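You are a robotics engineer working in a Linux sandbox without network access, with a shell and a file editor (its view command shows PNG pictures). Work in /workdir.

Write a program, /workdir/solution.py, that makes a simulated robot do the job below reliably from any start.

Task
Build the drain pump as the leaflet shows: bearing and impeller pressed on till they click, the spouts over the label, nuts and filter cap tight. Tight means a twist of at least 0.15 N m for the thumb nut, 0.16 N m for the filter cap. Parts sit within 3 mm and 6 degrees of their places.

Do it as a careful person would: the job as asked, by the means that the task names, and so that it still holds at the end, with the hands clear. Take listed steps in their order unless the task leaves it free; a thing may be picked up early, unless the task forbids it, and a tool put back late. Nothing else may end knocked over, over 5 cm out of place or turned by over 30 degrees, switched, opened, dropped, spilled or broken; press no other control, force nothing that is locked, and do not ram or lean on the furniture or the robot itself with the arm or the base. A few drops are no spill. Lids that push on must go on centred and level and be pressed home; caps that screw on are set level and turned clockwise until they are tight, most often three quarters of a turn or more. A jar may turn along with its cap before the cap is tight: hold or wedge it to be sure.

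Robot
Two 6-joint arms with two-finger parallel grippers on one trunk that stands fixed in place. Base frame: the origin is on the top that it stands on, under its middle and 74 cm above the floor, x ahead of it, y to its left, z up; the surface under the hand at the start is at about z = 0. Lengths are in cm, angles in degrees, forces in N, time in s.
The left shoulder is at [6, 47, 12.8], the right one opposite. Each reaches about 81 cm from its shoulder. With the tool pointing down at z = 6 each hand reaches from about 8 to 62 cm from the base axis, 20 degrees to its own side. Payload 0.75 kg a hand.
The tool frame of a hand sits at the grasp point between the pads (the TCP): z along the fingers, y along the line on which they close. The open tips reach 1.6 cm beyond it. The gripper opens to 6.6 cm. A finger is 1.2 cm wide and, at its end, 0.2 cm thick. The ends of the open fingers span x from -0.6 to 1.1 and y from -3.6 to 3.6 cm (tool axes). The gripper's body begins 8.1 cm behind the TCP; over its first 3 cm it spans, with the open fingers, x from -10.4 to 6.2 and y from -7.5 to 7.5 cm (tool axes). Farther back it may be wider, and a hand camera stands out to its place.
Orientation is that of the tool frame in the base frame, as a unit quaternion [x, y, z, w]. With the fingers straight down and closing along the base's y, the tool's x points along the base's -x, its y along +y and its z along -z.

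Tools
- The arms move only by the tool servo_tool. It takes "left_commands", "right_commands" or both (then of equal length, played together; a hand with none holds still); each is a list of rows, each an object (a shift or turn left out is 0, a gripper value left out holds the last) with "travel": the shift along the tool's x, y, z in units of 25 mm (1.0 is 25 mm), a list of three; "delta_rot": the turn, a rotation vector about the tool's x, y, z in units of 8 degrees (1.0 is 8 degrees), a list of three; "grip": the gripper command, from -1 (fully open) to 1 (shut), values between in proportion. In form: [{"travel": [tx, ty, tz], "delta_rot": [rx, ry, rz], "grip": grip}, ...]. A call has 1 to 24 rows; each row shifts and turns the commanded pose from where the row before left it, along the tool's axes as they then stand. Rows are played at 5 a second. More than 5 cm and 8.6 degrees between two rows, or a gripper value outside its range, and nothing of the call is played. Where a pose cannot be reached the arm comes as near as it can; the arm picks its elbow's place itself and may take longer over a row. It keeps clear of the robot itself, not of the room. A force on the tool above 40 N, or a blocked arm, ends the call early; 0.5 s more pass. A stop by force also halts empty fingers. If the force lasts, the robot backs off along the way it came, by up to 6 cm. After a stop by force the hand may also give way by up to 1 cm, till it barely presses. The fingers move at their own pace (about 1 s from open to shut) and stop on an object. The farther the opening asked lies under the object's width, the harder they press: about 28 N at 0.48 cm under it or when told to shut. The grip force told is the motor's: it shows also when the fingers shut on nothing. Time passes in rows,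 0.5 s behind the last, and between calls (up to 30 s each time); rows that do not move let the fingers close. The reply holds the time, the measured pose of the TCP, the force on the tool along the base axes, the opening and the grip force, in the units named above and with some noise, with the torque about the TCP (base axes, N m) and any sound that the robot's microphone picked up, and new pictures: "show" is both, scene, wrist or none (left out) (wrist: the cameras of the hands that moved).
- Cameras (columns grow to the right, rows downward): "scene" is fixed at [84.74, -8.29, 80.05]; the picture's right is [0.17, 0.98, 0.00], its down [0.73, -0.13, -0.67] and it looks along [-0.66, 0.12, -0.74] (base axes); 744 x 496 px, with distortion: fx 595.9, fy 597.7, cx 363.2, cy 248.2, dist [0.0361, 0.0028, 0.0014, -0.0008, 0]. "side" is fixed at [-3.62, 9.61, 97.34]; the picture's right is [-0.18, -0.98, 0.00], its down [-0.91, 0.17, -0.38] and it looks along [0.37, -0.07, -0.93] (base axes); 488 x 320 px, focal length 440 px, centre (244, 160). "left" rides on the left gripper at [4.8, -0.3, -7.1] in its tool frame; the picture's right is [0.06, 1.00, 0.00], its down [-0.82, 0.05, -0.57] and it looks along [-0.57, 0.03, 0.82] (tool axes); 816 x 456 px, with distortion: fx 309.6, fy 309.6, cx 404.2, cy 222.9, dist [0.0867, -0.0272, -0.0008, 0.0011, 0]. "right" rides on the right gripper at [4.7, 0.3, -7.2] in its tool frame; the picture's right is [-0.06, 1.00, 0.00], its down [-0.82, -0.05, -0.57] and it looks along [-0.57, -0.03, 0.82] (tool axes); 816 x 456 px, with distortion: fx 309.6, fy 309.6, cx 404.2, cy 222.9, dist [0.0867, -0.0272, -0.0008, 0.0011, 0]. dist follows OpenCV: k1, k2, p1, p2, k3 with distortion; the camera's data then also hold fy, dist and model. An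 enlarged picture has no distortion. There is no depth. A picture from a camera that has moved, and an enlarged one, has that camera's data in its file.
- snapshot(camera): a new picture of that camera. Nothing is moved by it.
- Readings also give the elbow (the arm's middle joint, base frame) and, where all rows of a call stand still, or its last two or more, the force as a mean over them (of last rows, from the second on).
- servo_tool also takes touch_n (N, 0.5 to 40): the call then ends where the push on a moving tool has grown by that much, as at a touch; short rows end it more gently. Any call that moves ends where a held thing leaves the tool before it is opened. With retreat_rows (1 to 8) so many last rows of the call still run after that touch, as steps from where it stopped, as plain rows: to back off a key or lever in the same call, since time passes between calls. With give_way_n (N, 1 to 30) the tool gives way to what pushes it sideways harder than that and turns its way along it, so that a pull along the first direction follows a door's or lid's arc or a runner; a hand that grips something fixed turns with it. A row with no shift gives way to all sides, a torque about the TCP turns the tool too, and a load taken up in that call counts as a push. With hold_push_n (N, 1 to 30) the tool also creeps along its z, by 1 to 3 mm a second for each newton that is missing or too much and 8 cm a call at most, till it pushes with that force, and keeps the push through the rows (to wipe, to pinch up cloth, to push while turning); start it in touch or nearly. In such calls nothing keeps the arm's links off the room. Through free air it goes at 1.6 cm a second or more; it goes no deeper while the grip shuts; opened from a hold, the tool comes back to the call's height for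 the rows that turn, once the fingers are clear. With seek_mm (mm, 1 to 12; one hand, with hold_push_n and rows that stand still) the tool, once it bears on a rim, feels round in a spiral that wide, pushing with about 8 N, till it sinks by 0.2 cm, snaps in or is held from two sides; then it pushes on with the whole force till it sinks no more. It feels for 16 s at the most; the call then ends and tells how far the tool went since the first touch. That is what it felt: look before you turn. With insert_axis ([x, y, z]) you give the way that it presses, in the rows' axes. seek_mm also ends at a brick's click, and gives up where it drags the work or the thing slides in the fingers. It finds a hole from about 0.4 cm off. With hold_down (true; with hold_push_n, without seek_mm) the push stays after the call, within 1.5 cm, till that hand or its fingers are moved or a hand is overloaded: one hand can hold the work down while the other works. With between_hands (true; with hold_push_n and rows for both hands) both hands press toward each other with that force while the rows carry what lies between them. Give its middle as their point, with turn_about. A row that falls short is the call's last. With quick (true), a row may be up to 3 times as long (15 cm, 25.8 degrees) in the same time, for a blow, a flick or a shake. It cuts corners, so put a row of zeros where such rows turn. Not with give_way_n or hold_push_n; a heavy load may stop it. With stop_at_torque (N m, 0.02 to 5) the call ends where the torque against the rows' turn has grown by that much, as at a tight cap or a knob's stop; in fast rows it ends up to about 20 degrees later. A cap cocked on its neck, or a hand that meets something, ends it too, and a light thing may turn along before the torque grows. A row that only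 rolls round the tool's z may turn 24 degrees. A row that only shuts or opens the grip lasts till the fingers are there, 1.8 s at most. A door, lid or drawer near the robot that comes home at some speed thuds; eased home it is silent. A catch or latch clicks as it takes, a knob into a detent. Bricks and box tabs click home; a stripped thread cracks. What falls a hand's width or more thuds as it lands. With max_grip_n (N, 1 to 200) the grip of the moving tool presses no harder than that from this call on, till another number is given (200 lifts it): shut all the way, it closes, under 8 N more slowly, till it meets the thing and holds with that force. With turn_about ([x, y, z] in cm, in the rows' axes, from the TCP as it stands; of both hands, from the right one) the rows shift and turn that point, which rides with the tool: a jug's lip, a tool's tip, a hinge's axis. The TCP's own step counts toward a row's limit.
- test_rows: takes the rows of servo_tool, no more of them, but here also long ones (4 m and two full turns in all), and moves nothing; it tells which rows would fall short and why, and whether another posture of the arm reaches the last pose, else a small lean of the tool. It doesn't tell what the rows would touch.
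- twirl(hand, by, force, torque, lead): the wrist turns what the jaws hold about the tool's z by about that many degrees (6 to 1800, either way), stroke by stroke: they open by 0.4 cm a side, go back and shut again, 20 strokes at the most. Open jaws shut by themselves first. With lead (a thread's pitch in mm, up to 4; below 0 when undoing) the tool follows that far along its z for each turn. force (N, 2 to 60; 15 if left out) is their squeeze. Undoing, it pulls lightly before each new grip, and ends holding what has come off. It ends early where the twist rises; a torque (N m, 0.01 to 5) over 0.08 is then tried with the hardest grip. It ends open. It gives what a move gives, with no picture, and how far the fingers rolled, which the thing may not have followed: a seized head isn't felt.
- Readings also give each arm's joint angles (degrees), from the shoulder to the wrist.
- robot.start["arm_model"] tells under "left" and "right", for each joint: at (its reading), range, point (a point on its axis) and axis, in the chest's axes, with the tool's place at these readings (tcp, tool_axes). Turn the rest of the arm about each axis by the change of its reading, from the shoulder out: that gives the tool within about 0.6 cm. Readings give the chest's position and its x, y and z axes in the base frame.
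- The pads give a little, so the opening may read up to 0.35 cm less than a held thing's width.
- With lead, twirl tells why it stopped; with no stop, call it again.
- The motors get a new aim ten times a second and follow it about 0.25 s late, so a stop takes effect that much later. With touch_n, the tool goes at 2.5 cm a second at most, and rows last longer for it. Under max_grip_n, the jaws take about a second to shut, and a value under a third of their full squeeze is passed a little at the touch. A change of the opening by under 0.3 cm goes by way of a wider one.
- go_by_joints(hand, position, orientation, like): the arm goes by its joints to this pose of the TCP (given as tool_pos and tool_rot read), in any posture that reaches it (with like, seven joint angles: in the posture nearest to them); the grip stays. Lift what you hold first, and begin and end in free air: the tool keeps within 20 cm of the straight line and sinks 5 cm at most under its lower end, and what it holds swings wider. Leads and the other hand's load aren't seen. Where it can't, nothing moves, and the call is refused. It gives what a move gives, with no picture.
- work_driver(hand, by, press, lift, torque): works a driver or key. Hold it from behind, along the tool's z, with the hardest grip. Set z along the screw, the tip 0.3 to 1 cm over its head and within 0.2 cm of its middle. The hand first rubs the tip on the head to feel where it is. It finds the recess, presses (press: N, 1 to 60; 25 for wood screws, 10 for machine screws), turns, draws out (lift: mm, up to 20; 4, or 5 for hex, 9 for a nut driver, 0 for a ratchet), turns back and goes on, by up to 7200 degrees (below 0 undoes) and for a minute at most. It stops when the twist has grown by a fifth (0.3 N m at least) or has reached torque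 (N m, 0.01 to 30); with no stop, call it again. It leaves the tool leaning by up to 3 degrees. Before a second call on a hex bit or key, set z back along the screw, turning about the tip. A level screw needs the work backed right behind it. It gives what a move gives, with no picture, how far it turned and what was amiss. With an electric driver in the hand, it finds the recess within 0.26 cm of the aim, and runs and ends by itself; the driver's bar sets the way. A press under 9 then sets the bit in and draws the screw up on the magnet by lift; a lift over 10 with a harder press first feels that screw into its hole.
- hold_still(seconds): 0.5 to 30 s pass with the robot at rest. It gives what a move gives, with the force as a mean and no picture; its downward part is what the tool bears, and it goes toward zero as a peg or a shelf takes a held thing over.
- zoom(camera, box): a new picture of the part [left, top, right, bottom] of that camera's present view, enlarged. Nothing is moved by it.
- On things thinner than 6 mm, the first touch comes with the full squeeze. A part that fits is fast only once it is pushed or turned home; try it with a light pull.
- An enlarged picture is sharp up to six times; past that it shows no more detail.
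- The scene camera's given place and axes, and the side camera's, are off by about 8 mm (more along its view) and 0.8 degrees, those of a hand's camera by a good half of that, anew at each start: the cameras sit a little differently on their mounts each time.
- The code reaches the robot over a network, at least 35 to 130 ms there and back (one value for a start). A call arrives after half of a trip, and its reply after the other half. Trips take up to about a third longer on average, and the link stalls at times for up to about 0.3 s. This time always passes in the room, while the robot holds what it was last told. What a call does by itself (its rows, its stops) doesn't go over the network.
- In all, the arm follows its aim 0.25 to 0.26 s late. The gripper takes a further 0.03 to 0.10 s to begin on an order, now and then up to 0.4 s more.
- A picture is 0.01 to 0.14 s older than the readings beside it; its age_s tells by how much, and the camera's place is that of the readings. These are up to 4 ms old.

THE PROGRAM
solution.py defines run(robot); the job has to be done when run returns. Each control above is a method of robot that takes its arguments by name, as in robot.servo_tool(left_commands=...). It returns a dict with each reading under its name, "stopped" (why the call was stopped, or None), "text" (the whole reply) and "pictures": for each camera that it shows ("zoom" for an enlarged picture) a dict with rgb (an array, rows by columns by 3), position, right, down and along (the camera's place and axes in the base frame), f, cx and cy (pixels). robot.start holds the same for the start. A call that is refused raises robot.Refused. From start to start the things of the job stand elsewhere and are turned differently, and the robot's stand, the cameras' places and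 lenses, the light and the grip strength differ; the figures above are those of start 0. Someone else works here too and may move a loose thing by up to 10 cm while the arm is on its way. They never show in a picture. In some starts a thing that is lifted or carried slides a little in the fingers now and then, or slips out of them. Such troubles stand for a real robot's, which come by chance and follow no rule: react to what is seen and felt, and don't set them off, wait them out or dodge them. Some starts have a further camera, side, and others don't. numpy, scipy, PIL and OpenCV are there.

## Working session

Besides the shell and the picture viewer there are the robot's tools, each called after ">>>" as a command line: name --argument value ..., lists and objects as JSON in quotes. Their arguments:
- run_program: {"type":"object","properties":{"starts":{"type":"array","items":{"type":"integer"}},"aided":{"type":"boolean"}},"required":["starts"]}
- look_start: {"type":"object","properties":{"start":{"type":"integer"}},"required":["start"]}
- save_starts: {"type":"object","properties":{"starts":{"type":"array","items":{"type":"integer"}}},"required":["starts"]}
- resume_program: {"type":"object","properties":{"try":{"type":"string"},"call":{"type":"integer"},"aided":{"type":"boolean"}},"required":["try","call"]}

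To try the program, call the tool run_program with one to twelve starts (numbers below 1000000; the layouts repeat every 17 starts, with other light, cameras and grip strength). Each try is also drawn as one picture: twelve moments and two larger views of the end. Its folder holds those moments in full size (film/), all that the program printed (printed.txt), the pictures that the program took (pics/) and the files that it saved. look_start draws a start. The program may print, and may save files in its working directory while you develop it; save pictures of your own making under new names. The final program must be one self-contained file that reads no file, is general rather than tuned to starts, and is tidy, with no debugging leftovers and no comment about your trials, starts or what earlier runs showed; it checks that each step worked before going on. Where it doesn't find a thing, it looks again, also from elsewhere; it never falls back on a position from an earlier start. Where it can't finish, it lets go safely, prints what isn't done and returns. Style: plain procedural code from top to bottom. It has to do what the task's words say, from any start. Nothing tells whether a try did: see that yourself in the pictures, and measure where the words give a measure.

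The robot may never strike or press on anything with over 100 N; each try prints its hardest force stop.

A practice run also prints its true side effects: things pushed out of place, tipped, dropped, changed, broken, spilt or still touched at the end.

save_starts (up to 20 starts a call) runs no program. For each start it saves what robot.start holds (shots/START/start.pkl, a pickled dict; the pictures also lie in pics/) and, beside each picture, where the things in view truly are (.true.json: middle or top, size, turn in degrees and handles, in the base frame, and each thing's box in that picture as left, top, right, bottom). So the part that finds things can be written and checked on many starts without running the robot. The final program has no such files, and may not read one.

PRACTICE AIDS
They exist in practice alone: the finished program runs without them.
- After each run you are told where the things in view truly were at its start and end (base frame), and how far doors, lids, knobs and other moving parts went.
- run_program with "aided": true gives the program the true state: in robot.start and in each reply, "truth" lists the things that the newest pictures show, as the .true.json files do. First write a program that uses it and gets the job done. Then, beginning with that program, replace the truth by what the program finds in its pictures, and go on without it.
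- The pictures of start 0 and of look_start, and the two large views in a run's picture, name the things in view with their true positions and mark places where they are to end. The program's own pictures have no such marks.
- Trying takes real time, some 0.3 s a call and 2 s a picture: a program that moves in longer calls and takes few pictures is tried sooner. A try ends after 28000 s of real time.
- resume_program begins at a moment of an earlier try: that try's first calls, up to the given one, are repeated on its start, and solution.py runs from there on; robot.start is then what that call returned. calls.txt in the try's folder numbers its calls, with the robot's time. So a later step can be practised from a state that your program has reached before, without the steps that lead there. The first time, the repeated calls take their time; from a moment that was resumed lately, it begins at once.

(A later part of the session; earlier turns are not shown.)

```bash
    for _ in range(16 if kind == 'nut' else 8):
        reply = servo(arm, rows, stop_at_torque=0.1)
        tell(arm, 'spin'); watch_truth(arm, kind, 'motor')  # DEV
        if not holds(arm, GRIPS[kind]['width']) and not reply['stopped']:
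            return False
        if reply['stopped']:
            turn_back(arm, middle, thread['opening'])
            if tighten(arm, thread['push'], np.median(idle) if idle else 0.12):
                return True
            turn_back(arm, start, thread['opening'])
            rows = rolls(thread['stroke'], gap=0)
        else:
            idle.append(reading(arm, 'wrist_torque')[2])
            rows = stroke * (24 // len(stroke))
    return False


def fasten(job, part, site):
    """Screws a nut or the cap that rests on its thread down until it is tight and seen to be home."""
    kind = part['kind']
    part['seat'] = site @ shift(z=THREADS[kind]['tight'])
    for _ in range(3):
        arm, middle = screwing_pose(job, kind, site)
        make_way(arm)
        tight = screw_down(arm, kind, pose_of(job['motor']) @ middle)
        let_go(arm, 4)
        pose = misfit(arm, part)
        log('FASTENED', kind, tight, None if pose is None else (pose[:3, 3], round(tilt(pose), 1))); truth(job, kind, 'motor')  # DEV
        if tight and (pose is None or sits_right(kind, pose)):
            return
    raise RuntimeError(f"the {kind} won't come tight")


E
cat > src/k_main.py <<'E'
# ---------------------------------------------------------------- the job

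def start_job(robot):
    job = {'robot': robot, 'readings': dict(robot.start), 'marks': [], 'sightings': [], 'heard': [],
           'scene': make_lens(robot.start['pictures']['scene']), 'rack': np.zeros((0, 3))}
    job['parts'] = [{'job': job, 'kind': kind, 'model': MODELS[kind], 'mark': None, 'seat': None, 'checked': False,
                     'hint': np.array([12.0, 0.0])} for kind in KIT]
    job['motor'], job['arms'] = job['parts'][0], [make_arm(job, name) for name in ('left', 'right')]
    adjust(job)
    return job


def survey(job):
    """Finds the parts, and calibrates the arms on their own fingers and on the parts."""
    scan_scene(job)
    for arm in job['arms']:
        move(arm, shift(36, np.copysign(40, arm['shoulder'][1]), 19) @ turn('y', 20) @ DOWN, pace=4.5, rest=1)
        calibrate_fingers(arm)
    find(job, [part for part in job['parts'] if part['kind'] != 'collar'])
    for part in resting_parts(job):
        if part['kind'] == 'ring':
            job['rack'] = apply(pose_of(part), 1.4 * part['model']['points'])


def workable(job, pose, spare):
    """Whether both arms reach over the motor and its posts at a pose, with so much height to spare."""
    places = [(pose, 20.0)] + [(pose @ post, 14.0) for post in POSTS]
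    return tilt(pose) < 2 and all(place[0, 3] > 19 and reaches(arm, shift(*place[:2, 3], height + spare) @ DOWN)
                                  for arm in job['arms'] for place, height in places)


def in_the_way(job, site):
    """The parts that are too near the motor's foot plate at a site."""
    plate = MODELS['motor']['solids'][0]['planes']
    plate = plate[np.abs(plate[:, 2]) < 0.5]
    return [part for part in resting_parts(job) if part is not job['motor'] and part['seat'] is None
            and (apply(inverse(site), points_of(part)) @ plate[:, :3].T + plate[:, 3]).max(axis=1).min()
            < (0.9 if part['kind'] == 'collar' else 2.0)]


def place_motor(job):
    """Stands the motor level where both arms reach it, after clearing that site."""
    motor = job['motor']
    sites = [shift(x, y, BOARD_TOP) @ turn('z', spin) for x in (23, 24.5, 26) for y in (-1.5, 0, 1.5) for spin in ANY_TURN]
    sites = [site for site in sites if workable(job, site, 2.0)]
    for _ in range(14):
        if not find(job, [motor]):
            raise RuntimeError('the motor is nowhere to be seen')
        if workable(job, pose_of(motor), 0.0):
            return
        ways = grasps(motor, (0, -10, 10), GRIPS['motor'])[:6]
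        costs = [sum(9 if part['kind'] in ('collar', 'ring') else 1 for part in in_the_way(job, site))
                 + distance(site, shift(23.5)) / 5 + np.linalg.norm(step_between(pose_of(motor), site)[3:]) / 8
                 + 20 * all(strain(arm, site @ grasp, HAND_BODY, TRUNK) == np.inf for _, arm, _, grasp in ways) for site in sites]
        site = sites[int(np.argmin(costs))]
        blockers = [part for part in in_the_way(job, site) if part['kind'] != 'collar']
        log('SITE', site[:2, 3], heading(site[:3, 0]), len(sites), [part['kind'] for part in blockers])  # DEV
        if blockers:
            relocate(blockers[0], free_spots(blockers[0], site))
        else:
            relocate(motor, [site])


def withdraw(job):
    """Puts down what the hands still hold and takes them clear."""
    for arm in sorted(job['arms'], key=lambda arm: not arm['held']):
        if still_holds(arm):
            set_down(arm, free_spots(arm['held'], shift()))
        park(arm)


def run(robot):
    job = start_job(robot)
    steps = ['motor', 'rotor', 'bearing', 'impeller', 'ring', 'housing', 'nut', 'nut', 'nut', 'filter', 'cap']
    posts = list(POSTS)
    try:
        survey(job)
        while steps:
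            checkpoint(job, steps[0], steps, posts)  # DEV
            if steps[0] == 'motor':
                place_motor(job)
            else:
                part, site = fit_part(job, steps[0], posts if steps[0] == 'nut' else [shift()])
                posts = [post for post in posts if post is not site]
                if steps[0] == 'housing':
                    job['motor']['model'] = HOUSED_MOTOR
                    job['parts'] = [other for other in job['parts'] if other['seat'] is None]
                if steps[0] in THREADS:
                    fasten(job, part, site)
            steps.pop(0)
    except (RuntimeError, robot.Refused) as trouble:
        print(f"Stopped because {trouble}. Not done: {', '.join(steps)}.")
    withdraw(job)
    finish(job, steps)  # DEV
E
python - <<'E'
s=open('/workdir/src/trace.py').read()
s=s.replace('''def checkpoint(job, name):
    robot = job.pop('robot')
    with open('ck_%s_%d.pkl' % (name, _T['calls']), 'wb') as f: pickle.dump((job, _T['calls'], _T['n']), f)''','''def checkpoint(job, name, *extra):
    robot = job.pop('robot'); job['readings'].pop('pictures', 0); job['extra'] = extra
    with open('ck_%s_%d.pkl' % (name, _T['calls']), 'wb') as f: pickle.dump((job, _T['calls'], _T['n']), f)''')
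s=s.replace('''    print('[%d %.0fs]' % (_T['calls'], _T['job']['readings'].get('time_s', 0) if _T['job'] else 0), *[('%.2f' % x if isinstance(x, float) else x) for x in a], flush=True)''','''    with open('log.txt', 'a') as f: print('[%d %.0fs]' % (_T['calls'], _T['job']['readings'].get('time_s', 0) if _T['job'] else 0), *[('%.2f' % x if isinstance(x, float) else x) for x in a], file=f)''')
s+='''def watch_truth(arm, *kinds):
    if 'truth' in arm['job']['readings']:
        call(arm['job'], 'snapshot', camera=arm['name']); p = tool_pose(arm)[:3, 3]
        log('   TRUTH', *[(t['name'][-5:], t['centre'], t['yaw']) for t in arm['job']['readings']['truth'] if _NAMES.get(t['name']) in kinds and np.linalg.norm(t['centre'] - p) < 10])
def finish(job, steps):
    log('FINISH', steps, 'real %.0f cpu %.0f' % (_time.time() - _T['t0'], _time.process_time()))
_lose0, _visit0 = lose, visit
def lose(part, place): log('LOSE', part['kind'], place); _lose0(part, place)
def visit(job, points, arm=None):
    arm = _visit0(job, points, arm); log('VISIT', arm['name'], points.mean(axis=0), tool_pose(arm)[:3, 3]); return arm
cv2.setNumThreads(1)
'''
open('/workdir/src/trace.py','w').write(s)
E
cat > build.sh <<'E'
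#!/bin/sh
# build.sh [exp] : dev build ; build.sh final : clean build
cd /workdir
if [ "$1" = final ]; then cat src/[a-k]_*.py | grep -v '# DEV$' > solution.py
else cat src/[a-k]_*.py src/trace.py ${1:+exp/$1.py} > solution.py; fi
python -c "import ast;ast.parse(open('solution.py').read())" && wc -l solution.py
E
cat > lg.sh <<'E'
#!/bin/sh
# lg.sh RUN : compact log
cat runs/$1/log.txt runs/$1/printed.txt | sed 's/; the commanded pose is now the measured one//; s/ gf [0-9.]*//; s/  */ /g; s/\[ /[/g; s/ \]/]/g' | cut -c1-${W:-200}
E
chmod +x build.sh; ./build.sh; python -m pyflakes solution.py 2>&1 | head; env | grep -i thread; python -c "import numpy; numpy.show_config()" | grep -i -E "name|thread" | head -5
```

```text
1727 solution.py
python3.13: No module named pyflakes
      "name": "gcc",
      "name": "cython",
      "name": "gcc",
      "name": "scipy-openblas",
      "openblas configuration": "OpenBLAS 0.3.30  USE64BITINT DYNAMIC_ARCH NO_AFFINITY Haswell MAX_THREADS=64",
numpy/__config__.py:155: UserWarning: Install `pyyaml` for better output
  warnings.warn("Install `pyyaml` for better output", stacklevel=1)
```

```bash
cd /workdir && ls && wc -l src/*.py && cat build.sh
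```

```text
a.pkl
b.pkl
build.sh
cal.pkl
dev.py
dimfit.py
exp
lg.sh
mont.py
motor_fit.pkl
old
pics
pmodels.py
runs
shots
solution.py
src
start0
t1.py
t10.py
t11.py
t12.py
t13.py
t2.py
t3.py
t4.py
t5.py
t6.py
t7.py
t8.py
t9.py
tv.py
   88 src/a_head.py
  112 src/b_geom.py
   94 src/c_models.py
  205 src/d_fit.py
  179 src/e_arm.py
  250 src/f_see.py
   82 src/g_room.py
  128 src/h_find.py
  183 src/i_hand.py
  246 src/j_fit.py
   94 src/k_main.py
   66 src/trace.py
 1727 total
#!/bin/sh
# build.sh [exp] : dev build ; build.sh final : clean build
cd /workdir
if [ "$1" = final ]; then cat src/[a-k]_*.py | grep -v '# DEV$' > solution.py
else cat src/[a-k]_*.py src/trace.py ${1:+exp/$1.py} > solution.py; fi
python -c "import ast;ast.parse(open('solution.py').read())" && wc -l solution.py
```

```bash
cd /workdir && cat src/a_head.py src/e_arm.py src/f_see.py
```

```text
"""Builds the drain pump: rotor, bearing, impeller, seal ring, housing, thumb nuts, filter and cap.

Every part is located by fitting a 3-D model of its edges to the pictures. Lengths are in cm, angles in degrees;
a pose is a 4 x 4 matrix.
"""
import cv2
import numpy as np
from scipy.ndimage import gaussian_filter1d
from scipy.spatial import ConvexHull
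from scipy.spatial.transform import Rotation

UP = np.array([0.0, 0.0, 1.0])


# ---------------------------------------------------------------- poses

def shift(x=0.0, y=0.0, z=0.0):
    pose = np.eye(4)
    pose[:3, 3] = x, y, z
    return pose


def turn(axis, degrees):
    i, j = {'x': (1, 2), 'y': (2, 0), 'z': (0, 1)}[axis]
    pose = np.eye(4)
    pose[i, i] = pose[j, j] = np.cos(np.radians(degrees))
    pose[j, i] = np.sin(np.radians(degrees))
    pose[i, j] = -pose[j, i]
    return pose


def unit(vector):
    return np.asarray(vector, float) / (np.linalg.norm(vector, axis=-1, keepdims=True) + 1e-12)


def inverse(pose):
    result = np.eye(4)
    result[:3, :3] = pose[:3, :3].T
    result[:3, 3] = -pose[:3, :3].T @ pose[:3, 3]
    return result


def apply(pose, points):
    return np.asarray(points, float) @ pose[:3, :3].T + pose[:3, 3]


def nudged(pose, step):
    """The pose shifted by step[:3] and turned about its own origin by the rotation vector step[3:] (radians)."""
    result = pose.copy()
    result[:3, :3] = Rotation.from_rotvec(step[3:]).as_matrix() @ pose[:3, :3]
    result[:3, 3] += step[:3]
    return result


def step_between(start, end):
    return np.r_[end[:3, 3] - start[:3, 3], Rotation.from_matrix(end[:3, :3] @ start[:3, :3].T).as_rotvec()]


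def cross_matrix(v):
    return np.array([[0, -v[2], v[1]], [v[2], 0, -v[0]], [-v[1], v[0], 0.0]])


def wrapped(angle, period=360.0):
    return (angle + period / 2) % period - period / 2


def angle_between(a, b):
    return np.degrees(np.arctan2(np.linalg.norm(np.cross(a, b)), np.dot(a, b)))


def heading(vector):
    return np.degrees(np.arctan2(vector[1], vector[0]))


def tilt(pose):
    return angle_between(pose[:3, 2], UP)


def swung(pose, old, new):
    """The pose turned about its origin by the least rotation that takes the direction old to new."""
    return nudged(pose, np.r_[0, 0, 0, unit(np.cross(old, new)) * np.radians(angle_between(old, new))])


def spread(across, height, lean, spin):
    """Covariance of a pose from its standard deviations in cm and degrees."""
    return np.diag(np.r_[across, across, height, np.radians([lean, lean, spin])] ** 2)


# ---------------------------------------------------------------- the arms

UPPER_ARM, ELBOW_KINK, FOREARM, HAND_LENGTH = 30.585, 11.227, 30.0, 19.97
JOINT_LOW = np.array([-170, -98, 24, -85, 12, -166])
JOINT_HIGH = np.array([170, 66, 172, 85, 122, 166])
STICKING = np.array([0.3, 0.55, 0.33, 0.12, 0.05, 0.25])
DOWN = np.diag([-1.0, 1.0, -1.0, 1.0])


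def call(job, tool, **arguments):
    """Calls a tool of the robot and keeps its readings and the sounds heard."""
    reply = getattr(job['robot'], tool)(**arguments)
    job['readings'].update({key: value for key, value in reply.items() if key != 'pictures'})
    job['heard'] += [word.strip(',;') for line in reply['text'].splitlines() if line.startswith('heard') for word in line.split()]
    return reply


def reading(arm, name):
    return arm['job']['readings'][f"{arm['name']}_{name}"]


def read_pose(arm):
    pose = shift(*reading(arm, 'tool_pos'))
    pose[:3, :3] = Rotation.from_quat(reading(arm, 'tool_rot')).as_matrix()
    return pose


def make_arm(job, name):
    """An arm's state; 'errors' holds its six joint offsets and the six errors of its camera's mount."""
    start = job['robot'].start
    picture = start['pictures'].get(name) or call(job, 'snapshot', camera=name)['pictures'][name]
    links = start['arm_model'][name]
    arm = {'job': job, 'name': name, 'sense': np.sign(links['axis'][0][2]), 'errors': np.zeros(12), 'lag': np.zeros(6),
           'shoulder': np.add(start['chest position'], links['point'][1]), 'held': None, 'hold': None,
           'lens': make_lens(picture)}
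    arm['mount'] = inverse(read_pose(arm)) @ camera_pose(picture)
    return arm


def chain(arm, joints):
    """The tool's pose at these joint angles, and a point on and the direction of each joint's axis."""
    sense = arm['sense']
    links = [('z', sense, 0, 0), ('y', 1, ELBOW_KINK, UPPER_ARM), ('y', 1, -ELBOW_KINK, FOREARM),
             ('z', sense, 0, 0), ('y', 1, 0, 0), ('z', sense, 0, HAND_LENGTH)]
    pose, axes = shift(*arm['shoulder']), []
    for (axis, sign, zero, length), angle in zip(links, joints):
        axes.append((pose[:3, 3], sign * pose[:3, 'xyz'.index(axis)]))
        pose = pose @ turn(axis, sign * angle + zero) @ shift(z=length)
    return pose, axes


def solve_joints(arm, pose):
    """The joint angles for a pose; beyond its reach the arm is left straight."""
    wrist = pose[:3, 3] - HAND_LENGTH * pose[:3, 2] - arm['shoulder']
    bend = np.arccos(np.clip((wrist @ wrist - UPPER_ARM ** 2 - FOREARM ** 2) / (2 * UPPER_ARM * FOREARM), -1, 1))
    lean = (np.arctan2(np.hypot(*wrist[:2]), wrist[2])
            - np.arctan2(FOREARM * np.sin(bend), UPPER_ARM + FOREARM * np.cos(bend)))
    rest = (turn('z', heading(wrist)) @ turn('y', np.degrees(lean + bend)))[:3, :3].T @ pose[:3, :3]
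    return np.array([arm['sense'] * heading(wrist), np.degrees(lean) - ELBOW_KINK, np.degrees(bend) + ELBOW_KINK,
                     arm['sense'] * heading(rest[:, 2]), np.degrees(np.arccos(np.clip(rest[2, 2], -1, 1))),
                     arm['sense'] * heading([-rest[2, 0], rest[2, 1]])])


def joints_of(arm):
    """The true joint angles: the readings with the calibrated offsets."""
    return solve_joints(arm, read_pose(arm)) + arm['errors'][:6]


def tool_pose(arm):
    return chain(arm, joints_of(arm))[0]


def reaches(arm, pose):
    true = solve_joints(arm, pose)
    read = true - arm['errors'][:6]
    return bool(true[2] >= JOINT_LOW[2] and np.all(read >= JOINT_LOW) and np.all(read <= JOINT_HIGH))


def grip_for(gap):
    return float(np.clip(1 - gap / 3.3, -1, 1))


def servo(arm, rows, **options):
    return call(arm['job'], 'servo_tool', **{arm['name'] + '_commands': rows}, **options)


def play(arm, aims, gap=None, rest=0, **options):
    """Plays the steps between successive joint aims as rows; gives the last reply."""
    poses = [chain(arm, aim - arm['errors'][:6])[0] for aim in aims]
    rows = []
    for before, after in zip(poses, poses[1:]):
        step = step_between(np.eye(4), inverse(before) @ after)
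        pieces = int(max(np.linalg.norm(step[:3]) / 4.9, np.degrees(np.linalg.norm(step[3:])) / 8.5)) + 1
        rows += [{'travel': (step[:3] / pieces / 2.5).tolist(), 'delta_rot': (np.degrees(step[3:]) / pieces / 8).tolist()}
                 for _ in range(pieces)]
    rows += [{} for _ in range(rest)]
    if gap is not None:
        rows[0]['grip'] = grip_for(gap)
    for first in range(0, len(rows), 24):
        reply = servo(arm, rows[first:first + 24], **options)
        if reply['stopped']:
            break
    return reply


def drive(arm, path, pressing=False, **options):
    """Moves through the joint angles, aiming past each by what the joint's friction holds back."""
    last, lag = joints_of(arm), arm['lag']
    aims = [last + lag]
    for joints in path:
        lag = np.clip(lag + 12 * (joints - last), -STICKING, STICKING)
        aims.append(joints + lag)
        last = joints
    reply = play(arm, aims, **options)
    arm['lag'] = 0 * lag if reply['stopped'] else aims[-1] - joints_of(arm) if pressing else lag
    return reply


def path_through(arm, poses, pace, joints):
    """Joint angles along straight lines through the poses, at most pace (cm) apart and slowing toward each."""
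    path = []
    for pose in poses:
        start, goal = chain(arm, joints)[0], solve_joints(arm, pose)
        swing = max(np.abs(goal - joints).max(), np.degrees(np.linalg.norm(step_between(start, pose)[3:])))
        count = int(np.ceil(max(np.linalg.norm(pose[:3, 3] - start[:3, 3]) / pace, swing / 7.5, 1)))
        for share in np.r_[np.arange(1, count), count - 0.3, count] / count:
            between = chain(arm, joints + share * (goal - joints))[0]
            between[:3, 3] = start[:3, 3] + share * (pose[:3, 3] - start[:3, 3])
            straight, rounded = solve_joints(arm, between), joints + share * (goal - joints)
            path.append(straight if reaches(arm, between) and np.abs(straight - rounded).max() < 40 else rounded)
        joints = goal
    return path


def move(arm, *poses, pace=3.0, **options):
    return drive(arm, path_through(arm, poses, pace, joints_of(arm)), **options)


def settle(arm, pose, within=0.3, tries=3):
    """Repeats a move in free air until the soft joints have come near enough."""
    for _ in range(tries):
        miss = step_between(tool_pose(arm), pose)
        if np.linalg.norm(miss[:3]) < within and np.degrees(np.linalg.norm(miss[3:])) < 3 * within:
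            return
        drive(arm, [solve_joints(arm, pose)], rest=1)


def lowered(arm, joints, point, height):
    """The joint angles after the shoulder alone has brought a point of the tool to a height."""
    joints = joints.copy()
    for _ in range(3):
        pose, axes = chain(arm, joints)
        place = apply(pose, point)
        joints[1] += np.degrees((height - place[2]) / np.cross(axes[1][1], place - axes[1][0])[2])
    return joints


def trim(arm, point, target, within, tries=4):
    """Turns waist and elbow, the finest joints, until lowering the shoulder would land a point of the tool on the target."""
    for attempt in range(tries + 1):
        joints = joints_of(arm)
        landings = [apply(chain(arm, lowered(arm, joints + change, point, target[2]))[0], point)[:2]
                    for change in (np.zeros(6), np.eye(6)[0], np.eye(6)[2])]
        miss = target[:2] - landings[0]
        if np.linalg.norm(miss) < within * (1 + attempt / 6) or attempt == tries:
            return np.linalg.norm(miss)
        slopes = np.c_[landings[1] - landings[0], landings[2] - landings[0]]
        change = np.linalg.solve(slopes, miss)
        change[np.abs(change) * np.linalg.norm(slopes, axis=0) < 0.6 * within] = 0
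        joints[[0, 2]] += np.clip(0.85 * change, -2, 2)
        drive(arm, [joints], rest=1)


def set_gap(arm, gap, **options):
    """Opens or shuts the fingers; gives the opening that they came to."""
    servo(arm, [{'grip': grip_for(gap)}], **options)
    return reading(arm, 'finger_gap')


# ---------------------------------------------------------------- measuring parts and calibrating the arms on them

BOARD_TOP = 0.9
BOARD_EDGE = 21.0
ARM_ERRORS = np.r_[1.5, 0.7, 0.7, 3.5, 2.5, 3.0, [0.5] * 3, np.radians([0.45] * 3)]


def eye_of(arm, read_joints):
    """The camera's true pose, and the twist (point, turn, shift) that each of the arm's errors gives it."""
    tool, axes = chain(arm, read_joints + arm['errors'][:6])
    eye = tool @ nudged(arm['mount'], arm['errors'][6:])
    twists = [(point, np.radians(axis), np.zeros(3)) for point, axis in axes]
    twists += [(eye[:3, 3], np.zeros(3), axis) for axis in tool[:3, :3].T]
    twists += [(eye[:3, 3], axis, np.zeros(3)) for axis in tool[:3, :3].T]
    return tool, eye, np.array(twists)


def error_slopes(twists, place):
    """How a thing seen at this place moves with each of the arm's errors."""
    return np.c_[np.cross(twists[:, 1], place - twists[:, 0]) + twists[:, 2], twists[:, 1]].T


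def move_mark(part, pose, doubt):
    """Starts a new landmark for a part that has been found, or may have moved, within doubt (cm) of a pose."""
    level = part['kind'] != 'ring' and pose[0, 3] > BOARD_EDGE and tilt(pose) < 8 and pose[2, 3] < BOARD_TOP + 2
    part['mark'], part['seat'] = {'pose': pose, 'doubt': doubt, 'level': level, 'column': None}, None


def lose(part, place):
    """Forgets where a part is, but for a place at which to begin the search."""
    part['mark'], part['seat'], part['hint'] = None, None, place[:2]


def located(part):
    return (part if part['seat'] is None else part['job']['motor'])['mark'] is not None


def pose_of(part):
    return part['mark']['pose'] if part['seat'] is None else pose_of(part['job']['motor']) @ part['seat']


def points_of(part):
    return apply(pose_of(part), part['model']['points'][::3])


def distance(a, b):
    """The distance of two poses along the board."""
    return np.linalg.norm(a[:2, 3] - b[:2, 3])


def adjust(job):
    """Finds the arms' errors and the landmarks' poses that agree best with all sightings."""
    arms, marks = job['arms'], job['marks']
    size = 24 + 6 * len(marks)
    for round_ in range(5):
        normal, pull = np.zeros((size, size)), np.zeros(size)
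        terms = [(np.arange(12) + 12 * k, np.eye(12), arm['errors'], np.diag(ARM_ERRORS ** -2.0), np.inf)
                 for k, arm in enumerate(arms)]
        for mark in marks:
            pose, columns = mark['pose'], np.arange(6) + mark['column']
            terms.append((columns, np.eye(6), np.zeros(6), np.linalg.inv(spread(30, 30, 60, 60)), np.inf))
            if mark['level']:
                miss = np.r_[pose[2, 3] - BOARD_TOP, np.cross(UP, pose[:3, 2])[:2]]
                terms.append((columns[2:5], np.eye(3), miss, np.diag([300.0, 1e5, 1e5]), 4.0 if round_ else 400.0))
        for arm, joints, mark, seen, information in job['sightings']:
            tool, eye, twists = eye_of(arm, joints)
            slopes, axes = error_slopes(twists, (eye @ seen)[:3, 3]), np.kron(np.eye(2), eye[:3, :3])
            columns = np.arange(12) + 12 * (arm is arms[1])
            if mark is None:
                columns, slopes, miss = columns[6:], slopes[:, 6:], step_between(tool, eye @ seen)
            else:
                columns, slopes = np.r_[columns, np.arange(6) + mark['column']], np.c_[slopes, -np.eye(6)]
                miss = step_between(mark['pose'], eye @ seen)
            terms.append((columns, slopes, miss, axes @ information @ axes.T, 12.0 if round_ else 1000.0))
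        for columns, slopes, miss, information, tolerance in terms:
            weighted = slopes.T @ information / (1 + miss @ information @ miss / tolerance)
            normal[np.ix_(columns, columns)] += weighted @ slopes
            pull[columns] -= weighted @ miss
        step = np.linalg.solve(normal, pull)
        for k, arm in enumerate(arms):
            arm['errors'] = arm['errors'] + step[12 * k:12 * k + 12]
        for mark in marks:
            mark['pose'] = nudged(mark['pose'], step[mark['column']:mark['column'] + 6])
    job['covariance'] = np.linalg.inv(normal)


def note_sighting(arm, view, mark, fit):
    """Adds a fit of a landmark (or, with no mark, of the arm's own fingers) to the sightings."""
    job = arm['job']
    if mark is not None and mark['column'] is None:
        mark['column'], mark['pose'] = 24 + 6 * len(job['marks']), fit['pose']
        job['marks'].append(mark)
    ray = fit['pose'][:3, 3] - view['pose'][:3, 3]
    large = mark is None or mark['kind'] in ('motor', 'housing')
    noise = spread(0.03, 0.03, 0.25, 0.2) if large else spread(0.04, 0.04, 1, 1)
    noise[:3, :3] += (0.006 if large else 0.015) ** 2 * np.outer(ray, ray)
    information = np.linalg.inv(np.linalg.inv(fit['information'] + 1e-3 * np.eye(6)) + noise)
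    axes = np.kron(np.eye(2), view['pose'][:3, :3])
    job['sightings'].append((arm, view['joints'], mark, inverse(view['pose']) @ fit['pose'], axes.T @ information @ axes))
    adjust(job)


def doubt_about(arm, mark):
    """Covariance of where the arm's camera will find a landmark."""
    job = arm['job']
    slopes = error_slopes(eye_of(arm, joints_of(arm) - arm['errors'][:6])[2], mark['pose'][:3, 3])
    columns = np.arange(12) + 12 * (arm is job['arms'][1])
    own = spread(0.15, 0.15, 0.7, 0.7)
    if mark['column'] is None:
        own = spread(mark['doubt'], 0.15 if mark['level'] else 0.5, 0.7 if mark['level'] else 8, 5)
    else:
        columns, slopes = np.r_[columns, np.arange(6) + mark['column']], np.c_[slopes, -np.eye(6)]
    return own + slopes @ job['covariance'][np.ix_(columns, columns)] @ slopes.T


def hand_view(arm, picture):
    """A picture of the hand's camera, with the calibrated pose of the camera and the fingers as a screen."""
    view = make_view(picture)
    view['joints'] = solve_joints(arm, view['pose'] @ inverse(arm['mount']))
    view['tool'], view['pose'], _ = eye_of(arm, view['joints'])
    view['screens'] = [(finger_screen(reading(arm, 'finger_gap')), view['tool'])]
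    return view


def zoom_on(job, camera, lens, points, margin):
    """An enlarged picture of the points with a margin (cm) round them."""
    plain = (np.clip(project(lens, points), 0, lens['size']) - lens['centre']) / lens['f']
    squares = (plain ** 2).sum(axis=1, keepdims=True)
    pixels = lens['centre'] + lens['f'] * plain * (1 + lens['bulge'][0] * squares + lens['bulge'][1] * squares ** 2)
    border = margin * lens['f'] / np.linalg.norm(points.mean(axis=0) - lens['pose'][:3, 3])
    low, high = np.maximum(pixels.min(axis=0) - border, 0), np.minimum(pixels.max(axis=0) + border, lens['size'])
    half = lens['size'] * np.clip(((high - low) / lens['size']).max(), 1 / 5, 0.9) / 2
    middle = np.clip((low + high) / 2, half, lens['size'] - half)
    frame = [int(round(value)) for value in (*(middle - half), *(middle + half))]
    return call(job, 'zoom', camera=camera, box=frame)['pictures']['zoom']


def hand_lens(arm, tool):
    """The hand camera's data with the tool at a pose."""
    return arm['lens'] | {'pose': tool @ nudged(arm['mount'], arm['errors'][6:])}


def close_up(arm, points, margin):
    return hand_view(arm, zoom_on(arm['job'], arm['name'], hand_lens(arm, tool_pose(arm)), points, margin))


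def calibrate_fingers(arm):
    """Finds the camera's place on the hand from where it shows the fingers."""
    for gap in (2.4, 5.5):
        model = finger_outline(set_gap(arm, gap))
        view = close_up(arm, apply(tool_pose(arm), [TIP + (0, 3.6, 0), TIP - (0, 3.6, 0)]), 1.8)
        view['screens'] = []
        fit = search(model, [view['tool'] @ shift(z=z) for z in (0, -0.6, 0.6)], spread(0.6, 0.6, 0.6, 0.6), view, 1.6)
        trace('fingers', view, [(model, fit['pose'])], fit)  # DEV
        if fit['score'] > 0.6:
            note_sighting(arm, view, None, fit)


def resting_parts(job):
    return [part for part in job['parts'] if located(part) and all(arm['held'] is not part for arm in job['arms'])]


def screens_near(job, part):
    """The models and poses of the other things that may hide some of a part."""
    screens = [(arm['held']['model'], tool_pose(arm) @ arm['hold']) for arm in job['arms'] if arm['held']]
    return screens + [(other['model'], pose_of(other)) for other in resting_parts(job)
                      if other is not part and distance(pose_of(other), pose_of(part)) < 14]


def nearest_twin(kind, pose, reference):
    """Of the poses in which a part looks the same, the one turned least from the reference."""
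    angle = heading(pose[:3, :3].T @ reference[:3, 0])
    return pose @ turn('z', angle - (wrapped(angle, SYMMETRY[kind]) if SYMMETRY[kind] else 0))


def leaning(model, pose, angle):
    """A pose of a model, and the same leant about its middle in six directions."""
    middle = shift(*middle_of(model))
    return [pose] + [pose @ middle @ turn('z', way) @ turn('y', angle) @ turn('z', -way) @ inverse(middle)
                     for way in range(0, 360, 60)]


def look(arm, part, least=0.42):
    """Measures a part from where the hand stands; tells whether it was found near where it was expected."""
    kind, mark, model = part['kind'], part['mark'], part['model']
    covariance, screens = doubt_about(arm, mark), screens_near(arm['job'], part)
    slack = float(np.clip(2.8 * np.sqrt(np.linalg.eigvalsh(covariance[:3, :3])[-1]), 0.6, 8))
    unsure = np.degrees(np.sqrt(covariance[3, 3] + covariance[4, 4])) > 3
    spins = [0]
    if mark['column'] is None and SYMMETRY[kind] and mark['doubt'] > 0.5:
        spins = np.arange(-15, 15.1, 5 / mark['doubt']) * mark['doubt'] if SYMMETRY[kind] == 360 else range(0, SYMMETRY[kind], 10)
    guesses = [mark['pose'] @ turn('z', spin) for spin in spins] + unsure * leaning(model, mark['pose'], 7)
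    view = close_up(arm, points_of(part), 0.7 * slack + 0.3)
    fits = [fit for fit in matches(model, guesses, covariance, view, slack, screens)
            if slack < 2.5 or has_colour(kind, fit['pose'], view)]
    if fits and (slack > 2.5 or unsure):
        trace('rough ' + kind, view, [(model, fits[0]['pose'])], fits[0], mark['pose'])  # DEV
        view = close_up(arm, apply(fits[0]['pose'], model['points']), 0.8)
        fits = matches(model, leaning(model, fits[0]['pose'], 4)[:7 if unsure else 1], covariance, view, 0.8, screens)
    trace(kind, view, [(model, fit['pose']) for fit in fits[:1]], *((fits[0], mark['pose']) if fits else ()))  # DEV
    if not fits or fits[0]['score'] < least or fits[0]['count'] < 60:
        return False
    fit = fits[0] | {'pose': nearest_twin(kind, fits[0]['pose'], mark['pose'])}
    if mark['column'] is not None and distance(fit['pose'], mark['pose']) > slack:
        move_mark(part, fit['pose'], 0.3)
    note_sighting(arm, view, part['mark'], fit)
    return True


def look_afresh(arm, part, doubts=(0.3, 2.0)):
    """Measures a part that may have shifted, ever more widely; a part that isn't there counts as lost."""
    for doubt in doubts:
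        move_mark(part, pose_of(part), doubt)
        if look(arm, part):
            return True
    lose(part, pose_of(part)[:3, 3])
    return False


def look_at_held(arm):
    """Measures how the part sits in the fingers; tells whether it was found there."""
    model = arm['held']['model']
    view = close_up(arm, apply(tool_pose(arm) @ arm['hold'], model['points']), 0.7)
    for slack, angles in ((0.5, (0, -5, 5)), (0.95, range(-24, 25, 6))):
        guesses = [view['tool'] @ shift(*TIP) @ turn('y', angle) @ shift(*-TIP) @ arm['hold'] for angle in angles]
        fit = search(model, guesses, spread(0.3, 0.3, 4, 4), view, slack)
        trace('held ' + arm['held']['kind'], view, [(model, fit['pose'])], fit, view['tool'] @ arm['hold'])  # DEV
        if fit['score'] > 0.4 and fit['count'] > 40:
            arm['hold'] = inverse(view['tool']) @ fit['pose']
            return True
    return False


def look_at_fitted(arm, part, seat):
    """Measures a part on the pump near its seat; gives its pose in the seat's frame, or None."""
    kind, model = part['kind'], part['model']
    expected, screens = pose_of(arm['job']['motor']) @ seat, screens_near(arm['job'], part)
    view = close_up(arm, apply(expected, model['points']), 1.6)
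    spins = range(0, SYMMETRY[kind], 15) if 0 < SYMMETRY[kind] < 360 else [0]
    near = [expected @ shift(z=rise) @ turn('z', spin) for rise in (0, 0.6, 1.4) for spin in spins]
    far = [pose for rise in (0.3, 1.6, 4) for spin in spins
           for pose in leaning(model, expected @ shift(z=rise) @ turn('z', spin), 8)]
    for guesses, covariance, slack in ((near, spread(0.08, 0.6, 2, 6), 0.7), (far, spread(0.3, 0.8, 6, 6), 0.95)):
        fit = search(model, guesses, covariance, view, slack, screens)
        trace('fitted ' + kind, view, [(model, fit['pose'])], fit, expected)  # DEV
        if fit['score'] > 0.45 and fit['count'] > 25:
            return inverse(expected) @ fit['pose']
    return None
```

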